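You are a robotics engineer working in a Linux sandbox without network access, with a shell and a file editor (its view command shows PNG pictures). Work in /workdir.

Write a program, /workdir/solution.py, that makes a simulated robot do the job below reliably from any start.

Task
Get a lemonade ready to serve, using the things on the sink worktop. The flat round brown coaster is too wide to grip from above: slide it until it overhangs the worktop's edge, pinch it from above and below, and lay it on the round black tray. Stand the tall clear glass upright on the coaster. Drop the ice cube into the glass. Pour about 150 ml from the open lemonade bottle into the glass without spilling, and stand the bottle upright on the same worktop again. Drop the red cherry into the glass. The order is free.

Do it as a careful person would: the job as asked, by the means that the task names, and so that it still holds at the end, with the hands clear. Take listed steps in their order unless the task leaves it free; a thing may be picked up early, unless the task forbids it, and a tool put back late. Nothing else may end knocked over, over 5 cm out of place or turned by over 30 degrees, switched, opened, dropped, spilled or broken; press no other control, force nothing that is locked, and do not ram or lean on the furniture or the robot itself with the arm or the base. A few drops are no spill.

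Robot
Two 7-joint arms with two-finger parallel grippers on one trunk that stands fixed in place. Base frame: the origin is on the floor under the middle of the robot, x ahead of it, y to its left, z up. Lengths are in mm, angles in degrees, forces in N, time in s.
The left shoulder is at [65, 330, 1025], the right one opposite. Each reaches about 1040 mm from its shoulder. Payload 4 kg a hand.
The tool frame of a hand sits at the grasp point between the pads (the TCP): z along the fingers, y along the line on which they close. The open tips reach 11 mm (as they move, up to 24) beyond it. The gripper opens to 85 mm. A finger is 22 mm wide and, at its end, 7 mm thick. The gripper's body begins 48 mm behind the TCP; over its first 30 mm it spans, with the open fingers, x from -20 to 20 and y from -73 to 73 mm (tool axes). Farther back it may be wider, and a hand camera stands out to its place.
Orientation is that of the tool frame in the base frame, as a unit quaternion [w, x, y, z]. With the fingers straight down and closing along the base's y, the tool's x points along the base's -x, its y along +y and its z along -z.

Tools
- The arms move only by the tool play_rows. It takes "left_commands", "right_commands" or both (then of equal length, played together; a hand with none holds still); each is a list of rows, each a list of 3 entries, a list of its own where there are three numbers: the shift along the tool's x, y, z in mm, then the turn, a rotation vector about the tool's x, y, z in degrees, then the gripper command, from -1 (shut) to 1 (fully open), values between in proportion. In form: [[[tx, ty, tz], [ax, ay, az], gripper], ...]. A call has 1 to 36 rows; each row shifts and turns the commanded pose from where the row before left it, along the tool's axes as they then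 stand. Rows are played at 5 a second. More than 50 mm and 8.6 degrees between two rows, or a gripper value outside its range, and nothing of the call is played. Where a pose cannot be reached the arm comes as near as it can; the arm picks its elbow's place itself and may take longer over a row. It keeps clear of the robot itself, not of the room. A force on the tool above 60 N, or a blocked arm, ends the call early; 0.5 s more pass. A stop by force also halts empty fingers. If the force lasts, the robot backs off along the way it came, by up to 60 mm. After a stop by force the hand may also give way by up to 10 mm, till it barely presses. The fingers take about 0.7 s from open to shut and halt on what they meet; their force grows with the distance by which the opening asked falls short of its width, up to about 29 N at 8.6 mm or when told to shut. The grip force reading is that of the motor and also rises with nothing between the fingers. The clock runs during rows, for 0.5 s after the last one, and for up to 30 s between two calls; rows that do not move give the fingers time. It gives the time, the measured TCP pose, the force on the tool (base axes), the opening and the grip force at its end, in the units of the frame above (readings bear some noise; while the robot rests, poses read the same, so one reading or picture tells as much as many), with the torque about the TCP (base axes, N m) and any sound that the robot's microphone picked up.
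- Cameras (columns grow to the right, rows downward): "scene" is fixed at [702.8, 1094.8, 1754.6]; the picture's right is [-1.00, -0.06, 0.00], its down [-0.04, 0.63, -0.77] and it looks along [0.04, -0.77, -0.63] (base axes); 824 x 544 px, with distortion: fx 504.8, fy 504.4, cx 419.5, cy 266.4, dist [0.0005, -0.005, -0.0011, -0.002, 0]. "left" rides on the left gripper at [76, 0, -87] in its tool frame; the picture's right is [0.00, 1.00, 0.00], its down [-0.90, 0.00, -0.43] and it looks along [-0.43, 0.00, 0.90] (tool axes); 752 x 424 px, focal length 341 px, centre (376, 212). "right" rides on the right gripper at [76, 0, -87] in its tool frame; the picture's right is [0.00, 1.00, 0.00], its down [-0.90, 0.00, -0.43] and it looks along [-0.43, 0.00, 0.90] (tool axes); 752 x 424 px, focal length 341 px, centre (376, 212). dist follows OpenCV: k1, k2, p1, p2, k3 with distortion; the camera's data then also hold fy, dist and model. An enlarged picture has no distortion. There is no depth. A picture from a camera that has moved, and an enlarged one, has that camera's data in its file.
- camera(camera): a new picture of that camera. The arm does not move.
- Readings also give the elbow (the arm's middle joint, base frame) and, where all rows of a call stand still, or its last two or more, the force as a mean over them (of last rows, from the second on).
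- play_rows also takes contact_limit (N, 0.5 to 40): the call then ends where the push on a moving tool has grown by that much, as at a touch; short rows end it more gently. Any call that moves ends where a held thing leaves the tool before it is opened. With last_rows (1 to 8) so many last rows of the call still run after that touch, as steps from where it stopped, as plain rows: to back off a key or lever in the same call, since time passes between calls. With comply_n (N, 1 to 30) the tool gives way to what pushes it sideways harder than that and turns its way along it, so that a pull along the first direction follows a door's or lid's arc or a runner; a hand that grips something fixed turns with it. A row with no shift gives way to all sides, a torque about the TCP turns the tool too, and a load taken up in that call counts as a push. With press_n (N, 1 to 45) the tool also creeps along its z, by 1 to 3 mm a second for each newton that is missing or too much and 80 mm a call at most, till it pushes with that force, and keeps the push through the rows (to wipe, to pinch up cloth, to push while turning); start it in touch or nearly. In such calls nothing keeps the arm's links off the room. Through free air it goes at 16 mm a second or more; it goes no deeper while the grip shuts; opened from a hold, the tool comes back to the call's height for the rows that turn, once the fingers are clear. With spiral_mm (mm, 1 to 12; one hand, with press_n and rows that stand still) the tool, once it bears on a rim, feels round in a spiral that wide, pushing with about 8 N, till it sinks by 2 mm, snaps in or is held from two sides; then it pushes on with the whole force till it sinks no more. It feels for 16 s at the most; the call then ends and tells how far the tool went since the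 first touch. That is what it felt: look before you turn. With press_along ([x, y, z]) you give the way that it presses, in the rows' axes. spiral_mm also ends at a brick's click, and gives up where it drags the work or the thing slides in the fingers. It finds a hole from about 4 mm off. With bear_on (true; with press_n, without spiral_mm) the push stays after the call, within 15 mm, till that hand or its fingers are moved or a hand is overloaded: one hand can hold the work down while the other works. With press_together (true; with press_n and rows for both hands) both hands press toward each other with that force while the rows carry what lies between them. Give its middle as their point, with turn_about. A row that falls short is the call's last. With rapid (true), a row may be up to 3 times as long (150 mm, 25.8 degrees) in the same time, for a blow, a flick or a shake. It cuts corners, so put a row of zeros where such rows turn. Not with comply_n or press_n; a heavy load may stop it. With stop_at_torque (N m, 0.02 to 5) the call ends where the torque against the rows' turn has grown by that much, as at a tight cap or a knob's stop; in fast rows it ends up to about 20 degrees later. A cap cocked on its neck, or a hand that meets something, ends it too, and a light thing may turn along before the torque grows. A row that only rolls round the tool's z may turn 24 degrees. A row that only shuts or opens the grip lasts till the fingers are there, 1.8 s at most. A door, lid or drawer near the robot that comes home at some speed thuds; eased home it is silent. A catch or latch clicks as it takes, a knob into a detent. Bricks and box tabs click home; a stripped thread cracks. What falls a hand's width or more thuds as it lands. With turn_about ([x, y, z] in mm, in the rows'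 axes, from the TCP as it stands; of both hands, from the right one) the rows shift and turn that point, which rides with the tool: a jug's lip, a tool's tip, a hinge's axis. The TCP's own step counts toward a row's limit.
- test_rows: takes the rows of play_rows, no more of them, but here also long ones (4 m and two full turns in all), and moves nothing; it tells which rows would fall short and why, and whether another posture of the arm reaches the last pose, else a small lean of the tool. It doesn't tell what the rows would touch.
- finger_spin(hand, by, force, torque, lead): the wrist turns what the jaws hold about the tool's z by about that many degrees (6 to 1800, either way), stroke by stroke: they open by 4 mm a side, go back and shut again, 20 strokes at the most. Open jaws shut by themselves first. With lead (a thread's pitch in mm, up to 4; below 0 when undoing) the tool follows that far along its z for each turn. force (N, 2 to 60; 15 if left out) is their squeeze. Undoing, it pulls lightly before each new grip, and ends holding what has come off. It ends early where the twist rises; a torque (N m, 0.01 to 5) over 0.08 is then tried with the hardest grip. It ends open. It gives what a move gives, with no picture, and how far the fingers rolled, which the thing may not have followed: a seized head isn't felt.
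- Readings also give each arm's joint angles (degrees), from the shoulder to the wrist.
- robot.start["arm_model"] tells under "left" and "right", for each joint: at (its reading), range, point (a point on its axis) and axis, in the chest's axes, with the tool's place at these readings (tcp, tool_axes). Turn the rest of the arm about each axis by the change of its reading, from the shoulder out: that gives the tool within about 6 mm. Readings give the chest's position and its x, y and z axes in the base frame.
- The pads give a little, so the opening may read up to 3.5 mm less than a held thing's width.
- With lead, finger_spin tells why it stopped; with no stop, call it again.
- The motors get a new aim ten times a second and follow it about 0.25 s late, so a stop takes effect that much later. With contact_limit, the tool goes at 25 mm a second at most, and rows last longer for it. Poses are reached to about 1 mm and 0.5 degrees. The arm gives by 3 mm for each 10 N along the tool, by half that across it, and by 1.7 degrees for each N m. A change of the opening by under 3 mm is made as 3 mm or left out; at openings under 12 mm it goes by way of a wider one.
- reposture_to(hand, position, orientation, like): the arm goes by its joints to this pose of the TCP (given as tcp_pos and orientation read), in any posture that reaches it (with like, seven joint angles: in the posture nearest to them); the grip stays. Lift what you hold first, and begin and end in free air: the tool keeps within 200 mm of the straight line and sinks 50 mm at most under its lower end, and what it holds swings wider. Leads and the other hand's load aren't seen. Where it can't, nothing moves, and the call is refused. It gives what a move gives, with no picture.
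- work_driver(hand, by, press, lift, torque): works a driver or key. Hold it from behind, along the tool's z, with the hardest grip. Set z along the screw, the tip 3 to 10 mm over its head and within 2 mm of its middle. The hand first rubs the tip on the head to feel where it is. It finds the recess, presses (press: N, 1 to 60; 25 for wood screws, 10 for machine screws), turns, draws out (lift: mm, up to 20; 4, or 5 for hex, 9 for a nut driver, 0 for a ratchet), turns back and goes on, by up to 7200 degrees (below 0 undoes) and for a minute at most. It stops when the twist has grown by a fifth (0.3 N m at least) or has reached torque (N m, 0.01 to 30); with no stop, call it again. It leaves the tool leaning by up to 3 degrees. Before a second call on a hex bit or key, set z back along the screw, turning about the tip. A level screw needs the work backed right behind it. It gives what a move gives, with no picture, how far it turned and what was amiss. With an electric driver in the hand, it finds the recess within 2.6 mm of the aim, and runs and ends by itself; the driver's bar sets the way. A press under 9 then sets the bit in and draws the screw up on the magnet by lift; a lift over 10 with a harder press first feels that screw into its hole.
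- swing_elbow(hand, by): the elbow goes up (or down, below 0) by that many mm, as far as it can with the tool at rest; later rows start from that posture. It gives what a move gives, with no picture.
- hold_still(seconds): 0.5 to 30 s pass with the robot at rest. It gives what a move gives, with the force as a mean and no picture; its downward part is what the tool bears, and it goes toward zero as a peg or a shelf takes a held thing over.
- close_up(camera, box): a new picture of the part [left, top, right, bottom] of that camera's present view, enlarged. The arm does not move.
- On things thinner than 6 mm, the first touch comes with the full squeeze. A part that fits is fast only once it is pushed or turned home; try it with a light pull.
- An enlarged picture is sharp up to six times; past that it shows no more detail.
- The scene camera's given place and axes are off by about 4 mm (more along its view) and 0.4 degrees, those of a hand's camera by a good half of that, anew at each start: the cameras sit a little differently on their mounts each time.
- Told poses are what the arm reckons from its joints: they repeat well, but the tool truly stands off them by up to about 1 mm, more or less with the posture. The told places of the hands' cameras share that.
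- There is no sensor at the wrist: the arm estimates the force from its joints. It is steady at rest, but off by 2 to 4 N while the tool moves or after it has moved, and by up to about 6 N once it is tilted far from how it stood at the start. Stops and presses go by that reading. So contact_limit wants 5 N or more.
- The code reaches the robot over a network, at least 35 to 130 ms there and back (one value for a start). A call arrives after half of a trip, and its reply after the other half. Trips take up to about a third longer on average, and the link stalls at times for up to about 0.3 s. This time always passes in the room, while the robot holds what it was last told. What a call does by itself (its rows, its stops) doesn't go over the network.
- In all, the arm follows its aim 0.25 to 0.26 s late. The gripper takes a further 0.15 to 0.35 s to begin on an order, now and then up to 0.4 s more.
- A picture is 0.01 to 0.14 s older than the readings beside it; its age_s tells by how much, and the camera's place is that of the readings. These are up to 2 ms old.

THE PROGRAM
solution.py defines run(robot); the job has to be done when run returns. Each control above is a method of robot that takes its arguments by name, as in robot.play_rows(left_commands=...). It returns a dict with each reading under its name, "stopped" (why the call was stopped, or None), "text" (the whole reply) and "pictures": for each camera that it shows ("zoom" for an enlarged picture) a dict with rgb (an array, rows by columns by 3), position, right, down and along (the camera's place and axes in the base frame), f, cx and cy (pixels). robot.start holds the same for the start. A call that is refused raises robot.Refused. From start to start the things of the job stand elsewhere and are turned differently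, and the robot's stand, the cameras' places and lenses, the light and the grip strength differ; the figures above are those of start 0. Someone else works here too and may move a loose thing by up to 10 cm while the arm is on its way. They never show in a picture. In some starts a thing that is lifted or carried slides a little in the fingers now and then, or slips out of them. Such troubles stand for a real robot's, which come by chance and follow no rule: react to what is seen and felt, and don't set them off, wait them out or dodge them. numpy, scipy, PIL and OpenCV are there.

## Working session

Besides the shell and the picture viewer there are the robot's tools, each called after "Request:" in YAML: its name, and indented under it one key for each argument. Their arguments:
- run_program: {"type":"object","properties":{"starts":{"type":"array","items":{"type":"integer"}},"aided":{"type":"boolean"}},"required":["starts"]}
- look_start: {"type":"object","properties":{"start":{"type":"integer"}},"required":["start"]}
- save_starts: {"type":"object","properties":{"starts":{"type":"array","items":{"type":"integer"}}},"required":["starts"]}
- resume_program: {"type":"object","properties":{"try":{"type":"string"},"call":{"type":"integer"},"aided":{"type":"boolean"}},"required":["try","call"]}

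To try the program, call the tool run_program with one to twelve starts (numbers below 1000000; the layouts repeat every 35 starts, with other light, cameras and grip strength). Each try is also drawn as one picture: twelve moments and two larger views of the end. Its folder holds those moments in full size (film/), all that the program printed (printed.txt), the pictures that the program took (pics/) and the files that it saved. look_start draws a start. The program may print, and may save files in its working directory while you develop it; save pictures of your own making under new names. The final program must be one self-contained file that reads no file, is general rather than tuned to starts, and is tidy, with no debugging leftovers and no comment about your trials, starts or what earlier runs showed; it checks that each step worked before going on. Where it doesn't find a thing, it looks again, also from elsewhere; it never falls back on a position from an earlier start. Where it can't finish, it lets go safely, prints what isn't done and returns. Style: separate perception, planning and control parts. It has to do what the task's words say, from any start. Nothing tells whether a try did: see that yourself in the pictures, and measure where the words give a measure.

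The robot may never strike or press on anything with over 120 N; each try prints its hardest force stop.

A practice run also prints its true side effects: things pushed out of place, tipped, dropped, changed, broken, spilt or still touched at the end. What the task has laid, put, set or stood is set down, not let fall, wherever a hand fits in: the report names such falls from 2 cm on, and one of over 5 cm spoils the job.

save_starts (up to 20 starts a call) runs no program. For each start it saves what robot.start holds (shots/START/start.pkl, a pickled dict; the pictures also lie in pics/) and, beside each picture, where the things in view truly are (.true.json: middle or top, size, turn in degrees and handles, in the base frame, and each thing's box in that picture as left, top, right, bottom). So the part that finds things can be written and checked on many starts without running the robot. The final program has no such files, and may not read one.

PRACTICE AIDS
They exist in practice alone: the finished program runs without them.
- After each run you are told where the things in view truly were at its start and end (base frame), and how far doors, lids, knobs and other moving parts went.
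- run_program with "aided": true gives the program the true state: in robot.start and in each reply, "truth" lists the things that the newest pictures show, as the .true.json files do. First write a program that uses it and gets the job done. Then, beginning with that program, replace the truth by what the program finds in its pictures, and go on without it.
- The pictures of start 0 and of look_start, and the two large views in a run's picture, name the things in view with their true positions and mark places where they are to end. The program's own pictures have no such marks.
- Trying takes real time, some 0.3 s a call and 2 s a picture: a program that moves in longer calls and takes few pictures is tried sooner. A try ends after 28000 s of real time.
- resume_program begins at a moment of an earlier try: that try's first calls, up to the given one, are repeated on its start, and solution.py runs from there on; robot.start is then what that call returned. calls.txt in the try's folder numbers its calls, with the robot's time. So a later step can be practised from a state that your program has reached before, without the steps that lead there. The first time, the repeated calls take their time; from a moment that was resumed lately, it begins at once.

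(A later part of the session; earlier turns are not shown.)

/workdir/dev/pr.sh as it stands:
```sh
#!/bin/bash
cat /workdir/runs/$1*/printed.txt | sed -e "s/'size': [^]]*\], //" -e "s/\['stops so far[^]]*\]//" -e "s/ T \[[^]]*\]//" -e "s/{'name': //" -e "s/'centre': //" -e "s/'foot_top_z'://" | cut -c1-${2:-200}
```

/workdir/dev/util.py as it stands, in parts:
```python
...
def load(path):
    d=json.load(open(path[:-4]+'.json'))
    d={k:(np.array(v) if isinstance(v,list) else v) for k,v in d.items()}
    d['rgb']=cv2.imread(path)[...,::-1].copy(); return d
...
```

View /workdir/start0/pics/000_scene.png

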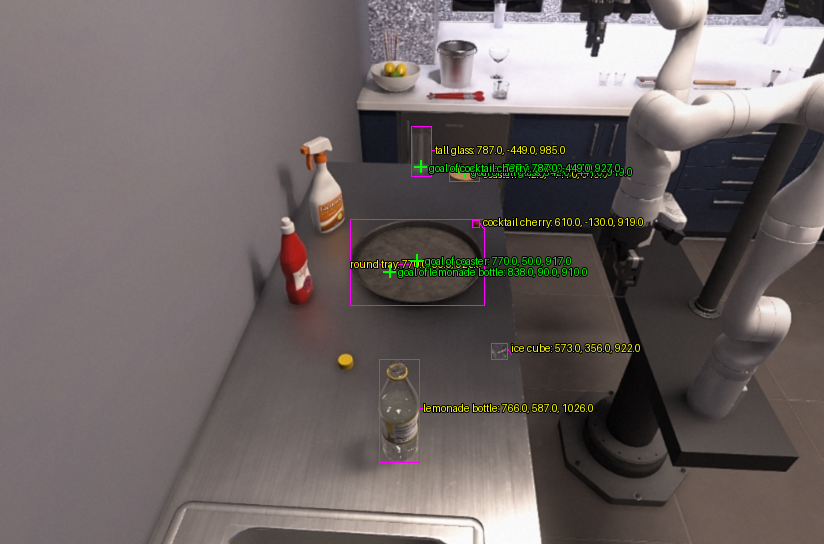

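```bash
cd /workdir; dev/pr.sh 007 220 | head -120; echo; dev/pr.sh 008 220 | tail -70
```

```text
   truth 'coaster', [642.0, -441.0, 913.0], 'yaw': 153.0, 'tilt': 0,  [910.0, 916.0]}
   truth 'round tray', [770.0, 50.0, 922.0], 'yaw': 180.0, 'tilt': 0,  [910.0, 934.0]}
   1.2 r grip       [252.9, -619.7, 1270.9] F [0.1, -0.03, -0.02] w 55.2 0.1 q [-45, 9, 16, 55, -3, 117, -121]  
   ik [-8. 31.  4. 57.  0. 77. -9.] 0.0
   7.7 r rep        [659.6, -446.6, 1096.2] F [-1.7, -1.3, 0.4] w 55.2 0.0 q [-8, 31, 4, 57, 0, 77, -9]  
   9.3 r go         [699.8, -462.7, 947.5] F [0.5, -0.7, -0.2] w 55.2 0.0 q [-9, 41, 4, 67, 0, 57, -8]  
  11.8 r touch      [700.6, -462.9, 932.1] F [0.3, -1.0, 0.8] w 55.7 0.0 q [-9, 42, 4, 69, 0, 55, -9] stopped in row 9 (right hand): the force on the tool changed by as much as was asked; the commanded pose now lies on t
[ 695.62502577 -461.05992986  909.6288235 ]
  12.6 r go         [700.8, -462.0, 933.2] F [0.5, -2.5, 0.0] w 55.2 0.0 q [-9, 42, 4, 68, 0, 56, -8]  
  15.4 r drag       [598.5, -425.3, 934.1] F [-1.5, 0.0, -0.2] w 55.2 0.0 q [-6, 28, 4, 93, 1, 44, -11]  
[ 554.         -408.97061938  913.        ]
   truth 'coaster', [554.0, -409.0, 913.0], 'yaw': 151.0, 'tilt': 0,  [910.0, 916.0]}
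  17.0 r go         [605.7, -427.8, 994.8] F [-0.4, -1.0, -1.2] w 55.2 0.0 q [-6, 26, 4, 85, 1, 55, -11]  
  18.2 r grip       [605.8, -427.8, 994.9] F [-0.49, -1.16, -0.71] w 50.4 0.1 q [-6, 26, 4, 85, 1, 55, -11]  
   truth 'coaster', [554.0, -409.0, 913.0], 'yaw': 151.0, 'tilt': 0,  [910.0, 916.0]}
  19.9 r go         [605.8, -428.6, 1119.9] F [0.4, -1.6, 1.4] w 50.4 0.1 q [-6, 23, 5, 66, 1, 76, -10]  
   ik [-70.  29.  -5. 122. -79.  93.  61.] 0.0
  24.9 r rep        [455.4, -478.3, 1119.6] F [0.1, -4.6, -4.2] w 50.4 0.0 q [-70, 29, -4, 122, -79, 94, 61]  
  26.8 r go         [456.1, -477.2, 912.8] F [-0.5, -3.9, -3.7] w 50.4 0.0 q [-69, 62, -3, 121, -78, 87, 92]  
  28.6 r go         [504.4, -443.6, 913.6] F [-3.5, -3.5, -3.1] w 50.4 0.1 q [-62, 62, -7, 122, -86, 83, 94]  
  30.3 r grip       [501.6, -444.7, 913.3] F [-5.9, -4.02, -3.9] w 5.9 27.5 q [-63, 62, -7, 122, -86, 83, 94]  
   truth 'coaster', [554.0, -409.0, 913.0], 'yaw': 151.0, 'tilt': 0,  [910.0, 916.0]}
  32.0 r go         [504.9, -443.0, 993.0] F [0.4, -4.9, -4.5] w 5.9 27.8 q [-63, 49, -8, 125, -87, 84, 83]  
   truth 'coaster', [557.0, -407.0, 993.0], 'yaw': 151.0, 'tilt': 0,  [989.0, 996.0]}
in hand [ 0.49796094 -0.32125179 63.32502532]
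  36.4 r go         [731.6, 25.0, 1048.5] F [-0.2, -3.2, -1.8] w 5.9 27.3 q [24, 33, -5, 88, -150, 0, 63]  
  38.4 r go         [729.6, 28.1, 979.1] F [0.5, -3.0, -1.8] w 5.9 27.9 q [31, 39, 6, 93, -152, 11, 61]  
   truth 'coaster', [776.0, 55.0, 945.0], 'yaw': 142.0, 'tilt': 32,  [907.0, 983.0]}
  39.8 r grip       [729.6, 27.8, 978.9] F [0.4, -2.96, -1.93] w 19.9 0.0 q [31, 39, 6, 93, -152, 11, 61]  
   truth 'coaster', [774.0, 53.0, 941.0], 'yaw': 143.0, 'tilt': 30,  [905.0, 977.0]}
  41.2 r grip       [729.6, 27.8, 978.8] F [0.41, -2.97, -1.9] w 34.7 0.1 q [31, 39, 6, 93, -152, 11, 61]  
   truth 'coaster', [772.0, 52.0, 937.0], 'yaw': 143.0, 'tilt': 25,  [906.0, 969.0]}
  42.6 r grip       [729.6, 27.8, 978.8] F [0.43, -2.94, -1.89] w 50.1 0.2 q [31, 39, 6, 93, -152, 11, 61]  
   truth 'coaster', [770.0, 51.0, 934.0], 'yaw': 144.0, 'tilt': 21,  [907.0, 961.0]}
  44.0 r grip       [729.6, 27.8, 978.9] F [0.46, -2.89, -1.84] w 64.7 0.0 q [31, 39, 6, 93, -152, 11, 61]  
   truth 'coaster', [769.0, 50.0, 917.0], 'yaw': 147.0, 'tilt': 0,  [914.0, 920.0]}
  45.9 r go         [708.1, 14.5, 978.6] F [-0.2, -1.4, -1.1] w 65.2 0.0 q [33, 36, 9, 99, -153, 15, 62]  
   truth 'coaster', [769.0, 50.0, 917.0], 'yaw': 147.0, 'tilt': 0,  [914.0, 920.0]}
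  48.0 r go         [663.1, -10.6, 1150.6] F [-1.7, -2.5, -3.6] w 64.7 0.0 q [7, 20, -27, 92, -148, -13, 65]  
   truth 'coaster', [769.0, 50.0, 917.0], 'yaw': 147.0, 'tilt': 0,  [914.0, 920.0]}
   truth 'tall glass', [787.0, -449.0, 985.0], 'yaw': 128.0, 'tilt': 0,  [910.0, 1060.0]}
  49.5 r grip       [663.2, -10.2, 1150.1] F [-1.61, -2.7, -3.66] w 84.8 0.1 q [7, 20, -27, 93, -148, -13, 65]  
   ik [ -5.  12.   4. 125.  -1. -37.   0.] 0.0
  57.7 r rep        [660.5, -427.1, 1149.9] F [-0.5, -4.8, -1.6] w 84.8 0.1 q [-7, 13, 2, 125, -2, -38, 1]  
  59.0 r go         [660.7, -427.2, 1033.2] F [-0.7, -3.1, -1.0] w 84.8 0.2 q [-6, 30, 4, 133, 0, -63, -2]  
  61.5 r go         [787.5, -448.7, 1009.3] F [0.1, -3.5, -1.1] w 84.8 0.1 q [-6, 42, 4, 109, 0, -51, -2]  
  63.5 r grip       [787.3, -448.4, 1009.8] F [0.1, -3.91, -1.29] w 62.4 28.6 q [-6, 42, 4, 110, 0, -51, -2]  
  64.7 r go         [787.8, -448.7, 1053.8] F [-0.8, -4.0, -3.9] w 62.4 28.7 q [-6, 36, 4, 108, 0, -44, -2]  
  68.8 r go         [769.2, 50.5, 1055.3] F [0.1, -3.7, -5.9] w 62.4 28.4 q [16, 44, -13, 93, 13, -36, 0]  
  70.1 r go         [769.2, 50.2, 1026.6] F [-0.2, -4.0, -7.2] w 62.4 28.4 q [16, 47, -13, 94, 13, -39, 1]  
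  72.0 r go         [769.3, 49.7, 1019.8] F [-1.2, -3.4, -4.1] w 62.4 29.2 q [16, 47, -13, 94, 13, -40, 1] stopped in row 6 (right hand): the force on the tool changed by as much as was asked; the commanded pose now lies
  73.2 r grip       [769.3, 49.8, 1019.8] F [-0.71, -3.34, -4.13] w 84.8 0.1 q [16, 47, -13, 94, 13, -40, 1]  
  75.5 r go         [672.3, -17.7, 1041.2] F [-0.1, -2.7, -3.2] w 84.8 0.1 q [11, 36, -14, 117, 15, -51, 1]  
   truth 'tall glass', [769.0, 50.0, 995.0], 'yaw': 173.0, 'tilt': 0,  [920.0, 1070.0]}
   truth 'ice cube', [573.0, 356.0, 922.0], 'yaw': 114.0, 'tilt': 0,  [910.0, 934.0]}
  77.2 l grip       [373.7, 335.2, 1129.0] F [1.79, 1.45, 0.42] w 55.2 0.1 q [93, 9, 109, 93, -9, 90, -164]  
   ik [  2.  24.   6.  45.   1. 102. -21.] 0.0
  85.3 l rep        [572.5, 355.6, 1219.7] F [1.0, 0.7, -0.2] w 55.2 0.1 q [3, 24, 7, 44, 1, 102, -21]  
  86.9 l go         [557.1, 348.1, 1031.8] F [1.2, 1.8, 2.6] w 55.2 0.1 q [4, 20, 6, 85, 2, 65, -23]  
  88.9 l go         [573.5, 355.8, 932.9] F [1.8, 1.9, 3.5] w 55.2 0.0 q [3, 27, 6, 93, 1, 50, -23]  
  90.8 l grip       [574.0, 356.3, 935.3] F [0.43, 1.61, 4.51] w 26.0 29.2 q [3, 27, 6, 93, 1, 50, -23]  
  93.0 l go         [572.5, 355.8, 1117.6] F [2.1, 1.4, 1.2] w 26.0 29.2 q [3, 21, 6, 68, 1, 82, -22]  
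   truth 'ice cube', [572.0, 355.0, 1105.0], 'yaw': 114.0, 'tilt': 0,  [1093.0, 1117.0]}
[-2.9018649   0.49742647 12.287463  ]
  96.5 l go         [763.6, 52.3, 1092.8] F [2.0, 0.4, 1.5] w 26.0 29.1 q [13, 37, -12, 60, 1, 45, 10]  
  98.0 l grip       [763.6, 52.3, 1092.8] F [2.04, 0.81, 2.2] w 44.5 0.1 q [13, 37, -12, 60, 1, 45, 10]  ['heard: thud']
   truth 'ice cube', [762.0, 55.0, 947.0], 'yaw': 140.0, 'tilt': 90,  [934.0, 960.0]}
  99.9 l go         [707.9, 84.8, 1199.0] F [1.0, 0.3, 1.5] w 44.8 0.2 q [10, 27, -13, 57, -1, 57, 11]  
 101.1 l grip       [708.0, 84.7, 1199.0] F [1.1, 0.2, 1.37] w 84.8 0.1 q [10, 27, -13, 57, -1, 57, 11]  
   truth 'lemonade bottle', [766.0, 587.0, 1026.0], 'yaw': -25.0, 'tilt': 0,  [910.0, 1143.0]}
 105.1 l go         [573.7, 535.0, 1098.8] F [2.0, 0.1, 2.0] w 84.8 0.1 q [-69, 38, -54, 141, 7, -72, 27]  
 106.6 l go         [640.7, 554.1, 1009.2] F [0.0, 0.9, 3.6] w 84.8 0.1 q [-58, 57, -44, 130, 13, -80, 34]  
 109.0 l go         [766.9, 586.7, 1010.0] F [1.3, -0.1, 3.4] w 84.8 0.1 q [-52, 60, -45, 106, 10, -61, 34]  
 110.7 l still      [766.5, 586.7, 1009.9] F [1.23, 0.04, 3.29] w 84.8 0.0 q [-52, 60, -45, 106, 10, -61, 34]  
 112.6 l grip       [766.2, 587.4, 1010.1] F [0.3, -0.27, 3.34] w 58.0 27.7 q [-52, 60, -44, 106, 9, -62, 34]  
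 114.2 l go         [766.3, 587.9, 1054.8] F [1.0, -0.1, -0.1] w 58.0 27.9 q [-52, 54, -46, 106, 6, -57, 33]  
 115.8 l still      [766.4, 586.9, 1055.0] F [1.26, 0.58, -0.49] w 58.0 28.0 q [-52, 54, -46, 106, 6, -57, 33]  
   truth 'lemonade bottle', [767.0, 588.0, 1071.0], 'yaw': -25.0, 'tilt': 0,  [955.0, 1188.0]}

 117.5 r go         [659.1, -79.5, 1036.2] F [1.4, -3.8, -3.0] w 84.8 0.1 q [-10, 45, -17, 116, 52, -67, -8]  
 121.9 l go         [799.8, 218.5, 1055.7] F [1.0, 0.2, -0.4] w 58.0 28.1 q [-24, 57, -52, 107, -1, -61, 42]  
 125.8 l go         [791.5, 175.9, 1042.1] F [0.9, 0.7, -0.1] w 58.0 28.3 q [-5, 49, -28, 108, -4, -64, 82]  
 126.8 l go         [791.4, 176.8, 1035.0] F [2.2, -0.2, 0.8] w 58.0 28.0 q [-5, 50, -27, 108, -3, -66, 82]  
 130.4 l still      [791.5, 176.9, 1035.3] F [2.16, -0.21, 0.8] w 58.0 27.9 q [-5, 50, -27, 108, -3, -66, 82]  
 132.1 l still      [791.5, 176.9, 1035.3] F [2.12, -0.23, 0.85] w 58.0 28.0 q [-5, 50, -27, 108, -3, -66, 82]  
tilt 60
   truth 'lemonade bottle', [789.0, 163.0, 1044.0], 'yaw': -33.0, 'tilt': 60,  [945.0, 1142.0]}
 134.0 l go         [791.7, 182.5, 1048.3] F [1.2, -0.2, -1.5] w 58.0 28.2 q [-4, 47, -25, 108, -3, -63, 85]  
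 137.6 l still      [791.8, 182.2, 1048.4] F [1.2, -0.14, -1.42] w 58.0 28.7 q [-4, 47, -25, 108, -3, -63, 85]  
 139.3 l still      [791.7, 182.1, 1048.4] F [1.19, -0.12, -1.44] w 58.0 28.0 q [-4, 47, -25, 108, -3, -63, 85]  
tilt 66
   truth 'lemonade bottle', [790.0, 168.0, 1055.0], 'yaw': -29.0, 'tilt': 65,  [964.0, 1146.0]}
 141.0 l go         [792.9, 185.2, 1057.1] F [2.0, -0.6, -0.7] w 58.0 28.6 q [-4, 46, -23, 108, -3, -62, 88]  
 144.6 l still      [793.0, 185.2, 1056.8] F [1.97, -0.78, -0.89] w 58.0 27.9 q [-4, 46, -23, 108, -3, -63, 88]  
 146.3 l still      [793.0, 185.1, 1056.8] F [1.94, -0.8, -0.91] w 58.0 28.0 q [-4, 46, -23, 108, -3, -63, 88]  
tilt 70
   truth 'lemonade bottle', [791.0, 170.0, 1063.0], 'yaw': -26.0, 'tilt': 70,  [979.0, 1146.0]}
 147.6 l go         [792.9, 186.0, 1064.1] F [1.0, -1.4, 0.3] w 58.0 27.9 q [-3, 45, -22, 108, -3, -61, 90]  
 151.2 l still      [793.0, 186.1, 1064.1] F [0.91, -1.55, 0.38] w 58.0 27.8 q [-3, 45, -22, 108, -3, -61, 90]  
 152.8 l still      [793.0, 186.1, 1064.1] F [0.93, -1.54, 0.37] w 58.0 28.8 q [-3, 45, -22, 108, -3, -61, 90]  
tilt 73
   truth 'lemonade bottle', [791.0, 171.0, 1069.0], 'yaw': -24.0, 'tilt': 73,  [990.0, 1148.0]}
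 154.4 l go         [793.6, 186.8, 1070.0] F [1.6, 0.2, -0.1] w 58.0 28.9 q [-2, 44, -21, 108, -3, -60, 92]  
 158.1 l still      [793.6, 187.0, 1070.0] F [1.63, 0.14, -0.11] w 58.0 28.5 q [-2, 44, -21, 108, -4, -60, 92]  
 159.7 l still      [793.6, 187.0, 1070.0] F [1.67, 0.15, -0.1] w 58.0 28.3 q [-2, 44, -21, 108, -4, -60, 92]  
tilt 76
   truth 'lemonade bottle', [791.0, 172.0, 1074.0], 'yaw': -22.0, 'tilt': 76,  [1001.0, 1148.0]}
 161.1 l go         [792.7, 188.5, 1075.0] F [3.0, -0.2, -2.5] w 58.0 28.0 q [-2, 43, -20, 108, -3, -59, 93]  
 164.8 l still      [792.8, 188.6, 1074.9] F [1.3, 0.31, -1.07] w 58.0 28.3 q [-2, 43, -20, 108, -3, -60, 93]  
 166.4 l still      [792.8, 188.6, 1074.9] F [1.27, 0.32, -1.0] w 58.0 28.0 q [-2, 43, -20, 108, -3, -60, 93]  
tilt 78
   truth 'lemonade bottle', [791.0, 173.0, 1078.0], 'yaw': -20.0, 'tilt': 78,  [1008.0, 1148.0]}
 167.5 l go         [793.9, 188.7, 1079.9] F [0.3, 0.0, 0.1] w 58.0 28.1 q [-2, 42, -20, 107, -3, -59, 95]  
 171.2 l still      [794.0, 188.8, 1080.0] F [1.47, 0.87, 0.07] w 58.0 28.3 q [-2, 42, -20, 107, -3, -59, 95]  
 172.8 l still      [794.0, 188.8, 1080.0] F [1.5, 0.93, 0.1] w 58.0 28.4 q [-2, 42, -20, 107, -3, -59, 95]  
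tilt 80
   truth 'lemonade bottle', [792.0, 173.0, 1083.0], 'yaw': -19.0, 'tilt': 79,  [1016.0, 1150.0]}
 174.1 l go         [793.6, 188.7, 1085.1] F [1.3, -0.4, -1.7] w 58.0 28.2 q [-1, 41, -19, 107, -4, -58, 96]  
 177.8 l still      [793.6, 188.8, 1084.7] F [1.0, -0.07, -1.08] w 58.0 28.4 q [-1, 41, -19, 107, -4, -58, 96]  
 179.4 l still      [793.6, 188.8, 1084.8] F [0.99, -0.04, -1.07] w 58.0 28.6 q [-1, 41, -19, 107, -4, -58, 96]  
tilt 82
   truth 'lemonade bottle', [791.0, 173.0, 1087.0], 'yaw': -17.0, 'tilt': 82,  [1024.0, 1150.0]}
 180.5 l go         [792.9, 189.4, 1088.8] F [2.3, 0.5, -0.8] w 58.0 28.3 q [-2, 41, -19, 107, -4, -57, 98]  
 184.1 l still      [792.8, 189.3, 1088.6] F [2.93, 0.19, -0.96] w 58.0 28.4 q [-2, 41, -19, 107, -4, -57, 98]  
 185.8 l still      [792.8, 189.3, 1088.6] F [2.95, 0.21, -0.82] w 58.0 28.6 q [-2, 41, -19, 107, -4, -57, 98]  
tilt 84
   truth 'lemonade bottle', [791.0, 174.0, 1091.0], 'yaw': -16.0, 'tilt': 84,  [1031.0, 1150.0]}
 187.3 l go         [793.0, 189.5, 1093.9] F [0.1, 0.5, -0.2] w 58.0 28.3 q [-1, 40, -18, 107, -4, -57, 100]  
 190.9 l still      [793.0, 189.5, 1093.9] F [0.06, 0.44, -0.09] w 58.0 28.6 q [-1, 40, -18, 107, -4, -57, 100]  
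 192.5 l still      [793.0, 189.5, 1093.9] F [0.09, 0.46, 0.05] w 58.0 28.3 q [-1, 40, -18, 107, -4, -57, 100]  
tilt 86
   truth 'lemonade bottle', [791.0, 174.0, 1095.0], 'yaw': -14.0, 'tilt': 86,  [1040.0, 1151.0]}
 193.7 l go         [794.3, 189.1, 1098.9] F [2.3, 1.2, -0.3] w 58.0 27.7 q [-1, 40, -18, 107, -4, -56, 101]  
 197.3 l still      [794.0, 189.2, 1098.5] F [2.11, 0.71, -0.45] w 58.0 27.6 q [-1, 40, -18, 107, -4, -56, 101]  
 198.9 l still      [794.0, 189.2, 1098.5] F [2.11, 0.73, -0.26] w 58.0 27.9 q [-1, 40, -18, 107, -4, -56, 101]  
tilt 88
   truth 'lemonade bottle', [792.0, 173.0, 1099.0], 'yaw': -12.0, 'tilt': 88,  [1048.0, 1150.0]}
 200.3 l go         [793.2, 188.1, 1103.1] F [0.6, 0.9, 0.2] w 58.0 28.3 q [0, 39, -17, 107, -4, -55, 103]  
 203.9 l still      [793.3, 188.5, 1103.0] F [1.22, 1.27, -0.13] w 58.0 27.5 q [0, 39, -17, 107, -4, -55, 103]  
 205.5 l still      [793.3, 188.5, 1103.0] F [1.22, 1.24, 0.04] w 58.0 27.6 q [0, 39, -17, 107, -4, -55, 103]  
tilt 90
   truth 'lemonade bottle', [791.0, 173.0, 1103.0], 'yaw': -11.0, 'tilt': 90,  [1056.0, 1151.0]}
 211.2 l go         [798.9, 218.0, 1054.7] F [0.8, 0.0, 1.8] w 56.8 25.2 q [-24, 56, -50, 107, 0, -61, 40]  
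 213.8 l still      [799.0, 218.0, 1055.2] F [0.7, -0.37, 1.8] w 56.8 24.6 q [-24, 56, -50, 107, 0, -61, 40]  
 215.1 r go         [651.0, -91.5, 1046.7] F [1.0, -5.2, -3.1] w 84.8 0.1 q [-12, 43, -17, 117, 53, -68, -10]  
 216.7 r go         [669.4, -69.2, 1107.9] F [-0.5, -4.3, -2.4] w 84.8 0.0 q [-7, 26, -16, 103, 80, -36, -53]  
 218.9 r go         [700.6, -31.5, 1153.4] F [-0.3, -5.5, -2.5] w 84.8 0.1 q [19, 27, 10, 72, 134, -48, -120]  
```

```bash
cd /workdir; python3 -c "
import pickle,numpy as np
from scipy.spatial.transform import Rotation as R
for s in range(0,35,3):
    d=pickle.load(open(f'shots/{s}/start.pkl','rb'))
    for side in ('left','right'):
        p=d['pictures'][side];q=d[side+'_orientation'];M=R.from_quat([*q[1:],q[0]]).as_matrix()
        print(s,side,((np.array(p['position'])-d[side+'_tcp_pos'])@M).round(1),(np.array(p['along'])@M).round(3),p['f'],p['cx'],p['cy'],p['rgb'].shape,p.get('dist'),[k for k in p if k not in('rgb','position','right','down','along','f','cx','cy')])
"; cat runs/008_start0/calls.txt | tail -75 | cut -c1-150; ls runs/008_start0/pics | head -50; ls -la --time-style=full-iso runs/008_start0/pics | head -20
```

```text
0 left [ 76.2  -0.6 -86.4] [-0.43  -0.001  0.903] 341.1 376.0 212.0 (424, 752, 3) None ['age_s']
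0 right [ 75.1   0.6 -87.9] [-0.429 -0.002  0.904] 341.1 376.0 212.0 (424, 752, 3) None ['age_s']
3 left [ 76.   -0.4 -86.5] [-0.431  0.     0.902] 341.1 376.0 212.0 (424, 752, 3) None ['age_s']
3 right [ 74.5   0.4 -87.8] [-0.432  0.001  0.902] 341.1 376.0 212.0 (424, 752, 3) None ['age_s']
6 left [ 75.7  -0.6 -86.7] [-0.431  0.002  0.902] 341.1 376.0 212.0 (424, 752, 3) None ['age_s']
6 right [ 74.6   0.7 -88. ] [-0.43   0.002  0.903] 341.1 376.0 212.0 (424, 752, 3) None ['age_s']
9 left [ 75.4  -0.5 -86.8] [-0.428  0.003  0.904] 341.1 376.0 212.0 (424, 752, 3) None ['age_s']
9 right [ 75.7   0.9 -87.9] [-0.429  0.002  0.903] 341.1 376.0 212.0 (424, 752, 3) None ['age_s']
12 left [ 75.6   0.4 -86.5] [-0.431  0.     0.903] 341.1 376.0 212.0 (424, 752, 3) None ['age_s']
12 right [ 76.1  -1.  -87.7] [-0.431  0.001  0.903] 341.1 376.0 212.0 (424, 752, 3) None ['age_s']
15 left [ 75.2  -0.2 -86.7] [-0.431  0.003  0.902] 341.1 376.0 212.0 (424, 752, 3) None ['age_s']
15 right [ 76.5   0.3 -87.9] [-0.431  0.002  0.902] 341.1 376.0 212.0 (424, 752, 3) None ['age_s']
18 left [ 75.3   0.4 -86.5] [-0.43  -0.     0.903] 341.1 376.0 212.0 (424, 752, 3) None ['age_s']
18 right [ 76.7  -0.6 -88.1] [-0.43  -0.001  0.903] 341.1 376.0 212.0 (424, 752, 3) None ['age_s']
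21 left [ 75.3  -0.2 -86.4] [-0.431  0.001  0.902] 341.1 376.0 212.0 (424, 752, 3) None ['age_s']
21 right [ 76.3   0.4 -87.9] [-0.431  0.     0.902] 341.1 376.0 212.0 (424, 752, 3) None ['age_s']
24 left [ 75.4  -0.2 -86.7] [-0.43   0.001  0.903] 341.1 376.0 212.0 (424, 752, 3) None ['age_s']
24 right [ 76.2   0.7 -88.1] [-0.429  0.     0.903] 341.1 376.0 212.0 (424, 752, 3) None ['age_s']
27 left [ 75.3  -0.3 -86.8] [-0.429 -0.     0.903] 341.1 376.0 212.0 (424, 752, 3) None ['age_s']
27 right [ 75.8   0.7 -88.1] [-0.428  0.001  0.904] 341.1 376.0 212.0 (424, 752, 3) None ['age_s']
30 left [ 75.5  -0.2 -86.7] [-0.43  -0.003  0.903] 341.1 376.0 212.0 (424, 752, 3) None ['age_s']
30 right [ 76.5   1.  -87.9] [-0.429 -0.002  0.903] 341.1 376.0 212.0 (424, 752, 3) None ['age_s']
33 left [ 75.8   0.4 -86.6] [-0.431 -0.002  0.903] 341.1 376.0 212.0 (424, 752, 3) None ['age_s']
33 right [ 75.2  -0.6 -87.7] [-0.431 -0.001  0.902] 341.1 376.0 212.0 (424, 752, 3) None ['age_s']
73 105.2 s camera
74 106.6 s play_rows
75 109.0 s play_rows
76 110.7 s hold_still
77 112.6 s play_rows
78 114.2 s play_rows
79 115.8 s hold_still
80 116.0 s camera
81 116.1 s camera
82 117.5 s play_rows
83 121.9 s play_rows
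84 122.0 s camera
85 125.8 s play_rows
86 126.8 s play_rows
87 130.4 s hold_still
88 132.1 s hold_still
89 132.2 s camera
90 134.0 s play_rows
91 137.6 s hold_still
92 139.3 s hold_still
93 139.4 s camera
94 141.0 s play_rows
95 144.6 s hold_still
96 146.3 s hold_still
97 146.4 s camera
98 147.6 s play_rows
99 151.2 s hold_still
100 152.8 s hold_still
101 153.0 s camera
102 154.4 s play_rows
103 158.1 s hold_still
104 159.7 s hold_still
105 159.8 s camera
106 159.9 s close_up
107 161.1 s play_rows
108 164.8 s hold_still
109 166.4 s hold_still
110 166.5 s camera
111 167.5 s play_rows
112 171.2 s hold_still
113 172.8 s hold_still
114 172.9 s camera
115 174.1 s play_rows
116 177.8 s hold_still
117 179.4 s hold_still
118 179.5 s camera
119 180.5 s play_rows
120 184.1 s hold_still
121 185.8 s hold_still
122 185.9 s camera
123 186.0 s close_up
124 187.3 s play_rows
125 190.9 s hold_still
126 192.5 s hold_still
127 192.6 s camera
128 193.7 s play_rows
129 197.3 s hold_still
130 198.9 s hold_still
131 199.0 s camera
132 200.3 s play_rows
133 203.9 s hold_still
134 205.5 s hold_still
135 205.6 s camera
136 205.7 s close_up
137 211.2 s play_rows
138 213.8 s hold_still
139 213.9 s camera
140 214.1 s camera
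141 214.2 s close_up
142 215.1 s play_rows
143 215.2 s close_up
144 216.7 s play_rows
145 216.8 s close_up
146 218.9 s play_rows
147 219.1 s close_up
097_scene.json
097_scene.png
098_scene.json
098_scene.png
101_right.json
101_right.png
107_right.json
107_right.png
112_right.json
112_right.png
117_right.json
117_right.png
122_right.json
122_right.png
126_right.json
126_right.png
127_zoom.json
127_zoom.png
132_right.json
132_right.png
137_right.json
137_right.png
141_right.json
141_right.png
146_right.json
146_right.png
147_zoom.json
147_zoom.png
152_right.json
152_right.png
156_right.json
156_right.png
161_right.json
161_right.png
162_zoom.json
162_zoom.png
165_right.json
165_right.png
166_left.json
166_left.png
167_zoom.json
167_zoom.png
170_zoom.json
170_zoom.png
172_zoom.json
172_zoom.png
174_zoom.json
174_zoom.png
total 10512
drwxr-xr-x 2 agent agent   4096 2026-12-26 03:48:25.645995621 +0000 .
drwxr-xr-x 4 agent agent   4096 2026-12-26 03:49:45.525114741 +0000 ..
-rw-r--r-- 1 agent agent    272 1970-01-01 00:00:00.000000000 +0000 097_scene.json
-rw-r--r-- 1 agent agent 545146 1970-01-01 00:00:00.000000000 +0000 097_scene.png
-rw-r--r-- 1 agent agent    271 1970-01-01 00:00:00.000000000 +0000 098_scene.json
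-rw-r--r-- 1 agent agent 544791 1970-01-01 00:00:00.000000000 +0000 098_scene.png
-rw-r--r-- 1 agent agent    199 1970-01-01 00:00:00.000000000 +0000 101_right.json
-rw-r--r-- 1 agent agent 403306 1970-01-01 00:00:00.000000000 +0000 101_right.png
-rw-r--r-- 1 agent agent    199 1970-01-01 00:00:00.000000000 +0000 107_right.json
-rw-r--r-- 1 agent agent 393211 1970-01-01 00:00:00.000000000 +0000 107_right.png
-rw-r--r-- 1 agent agent    200 1970-01-01 00:00:00.000000000 +0000 112_right.json
-rw-r--r-- 1 agent agent 399565 1970-01-01 00:00:00.000000000 +0000 112_right.png
-rw-r--r-- 1 agent agent    200 1970-01-01 00:00:00.000000000 +0000 117_right.json
-rw-r--r-- 1 agent agent 399793 1970-01-01 00:00:00.000000000 +0000 117_right.png
-rw-r--r-- 1 agent agent    199 1970-01-01 00:00:00.000000000 +0000 122_right.json
-rw-r--r-- 1 agent agent 398621 1970-01-01 00:00:00.000000000 +0000 122_right.png
-rw-r--r-- 1 agent agent    199 1970-01-01 00:00:00.000000000 +0000 126_right.json
-rw-r--r-- 1 agent agent 400122 1970-01-01 00:00:00.000000000 +0000 126_right.png
-rw-r--r-- 1 agent agent    195 1970-01-01 00:00:00.000000000 +0000 127_zoom.json
```

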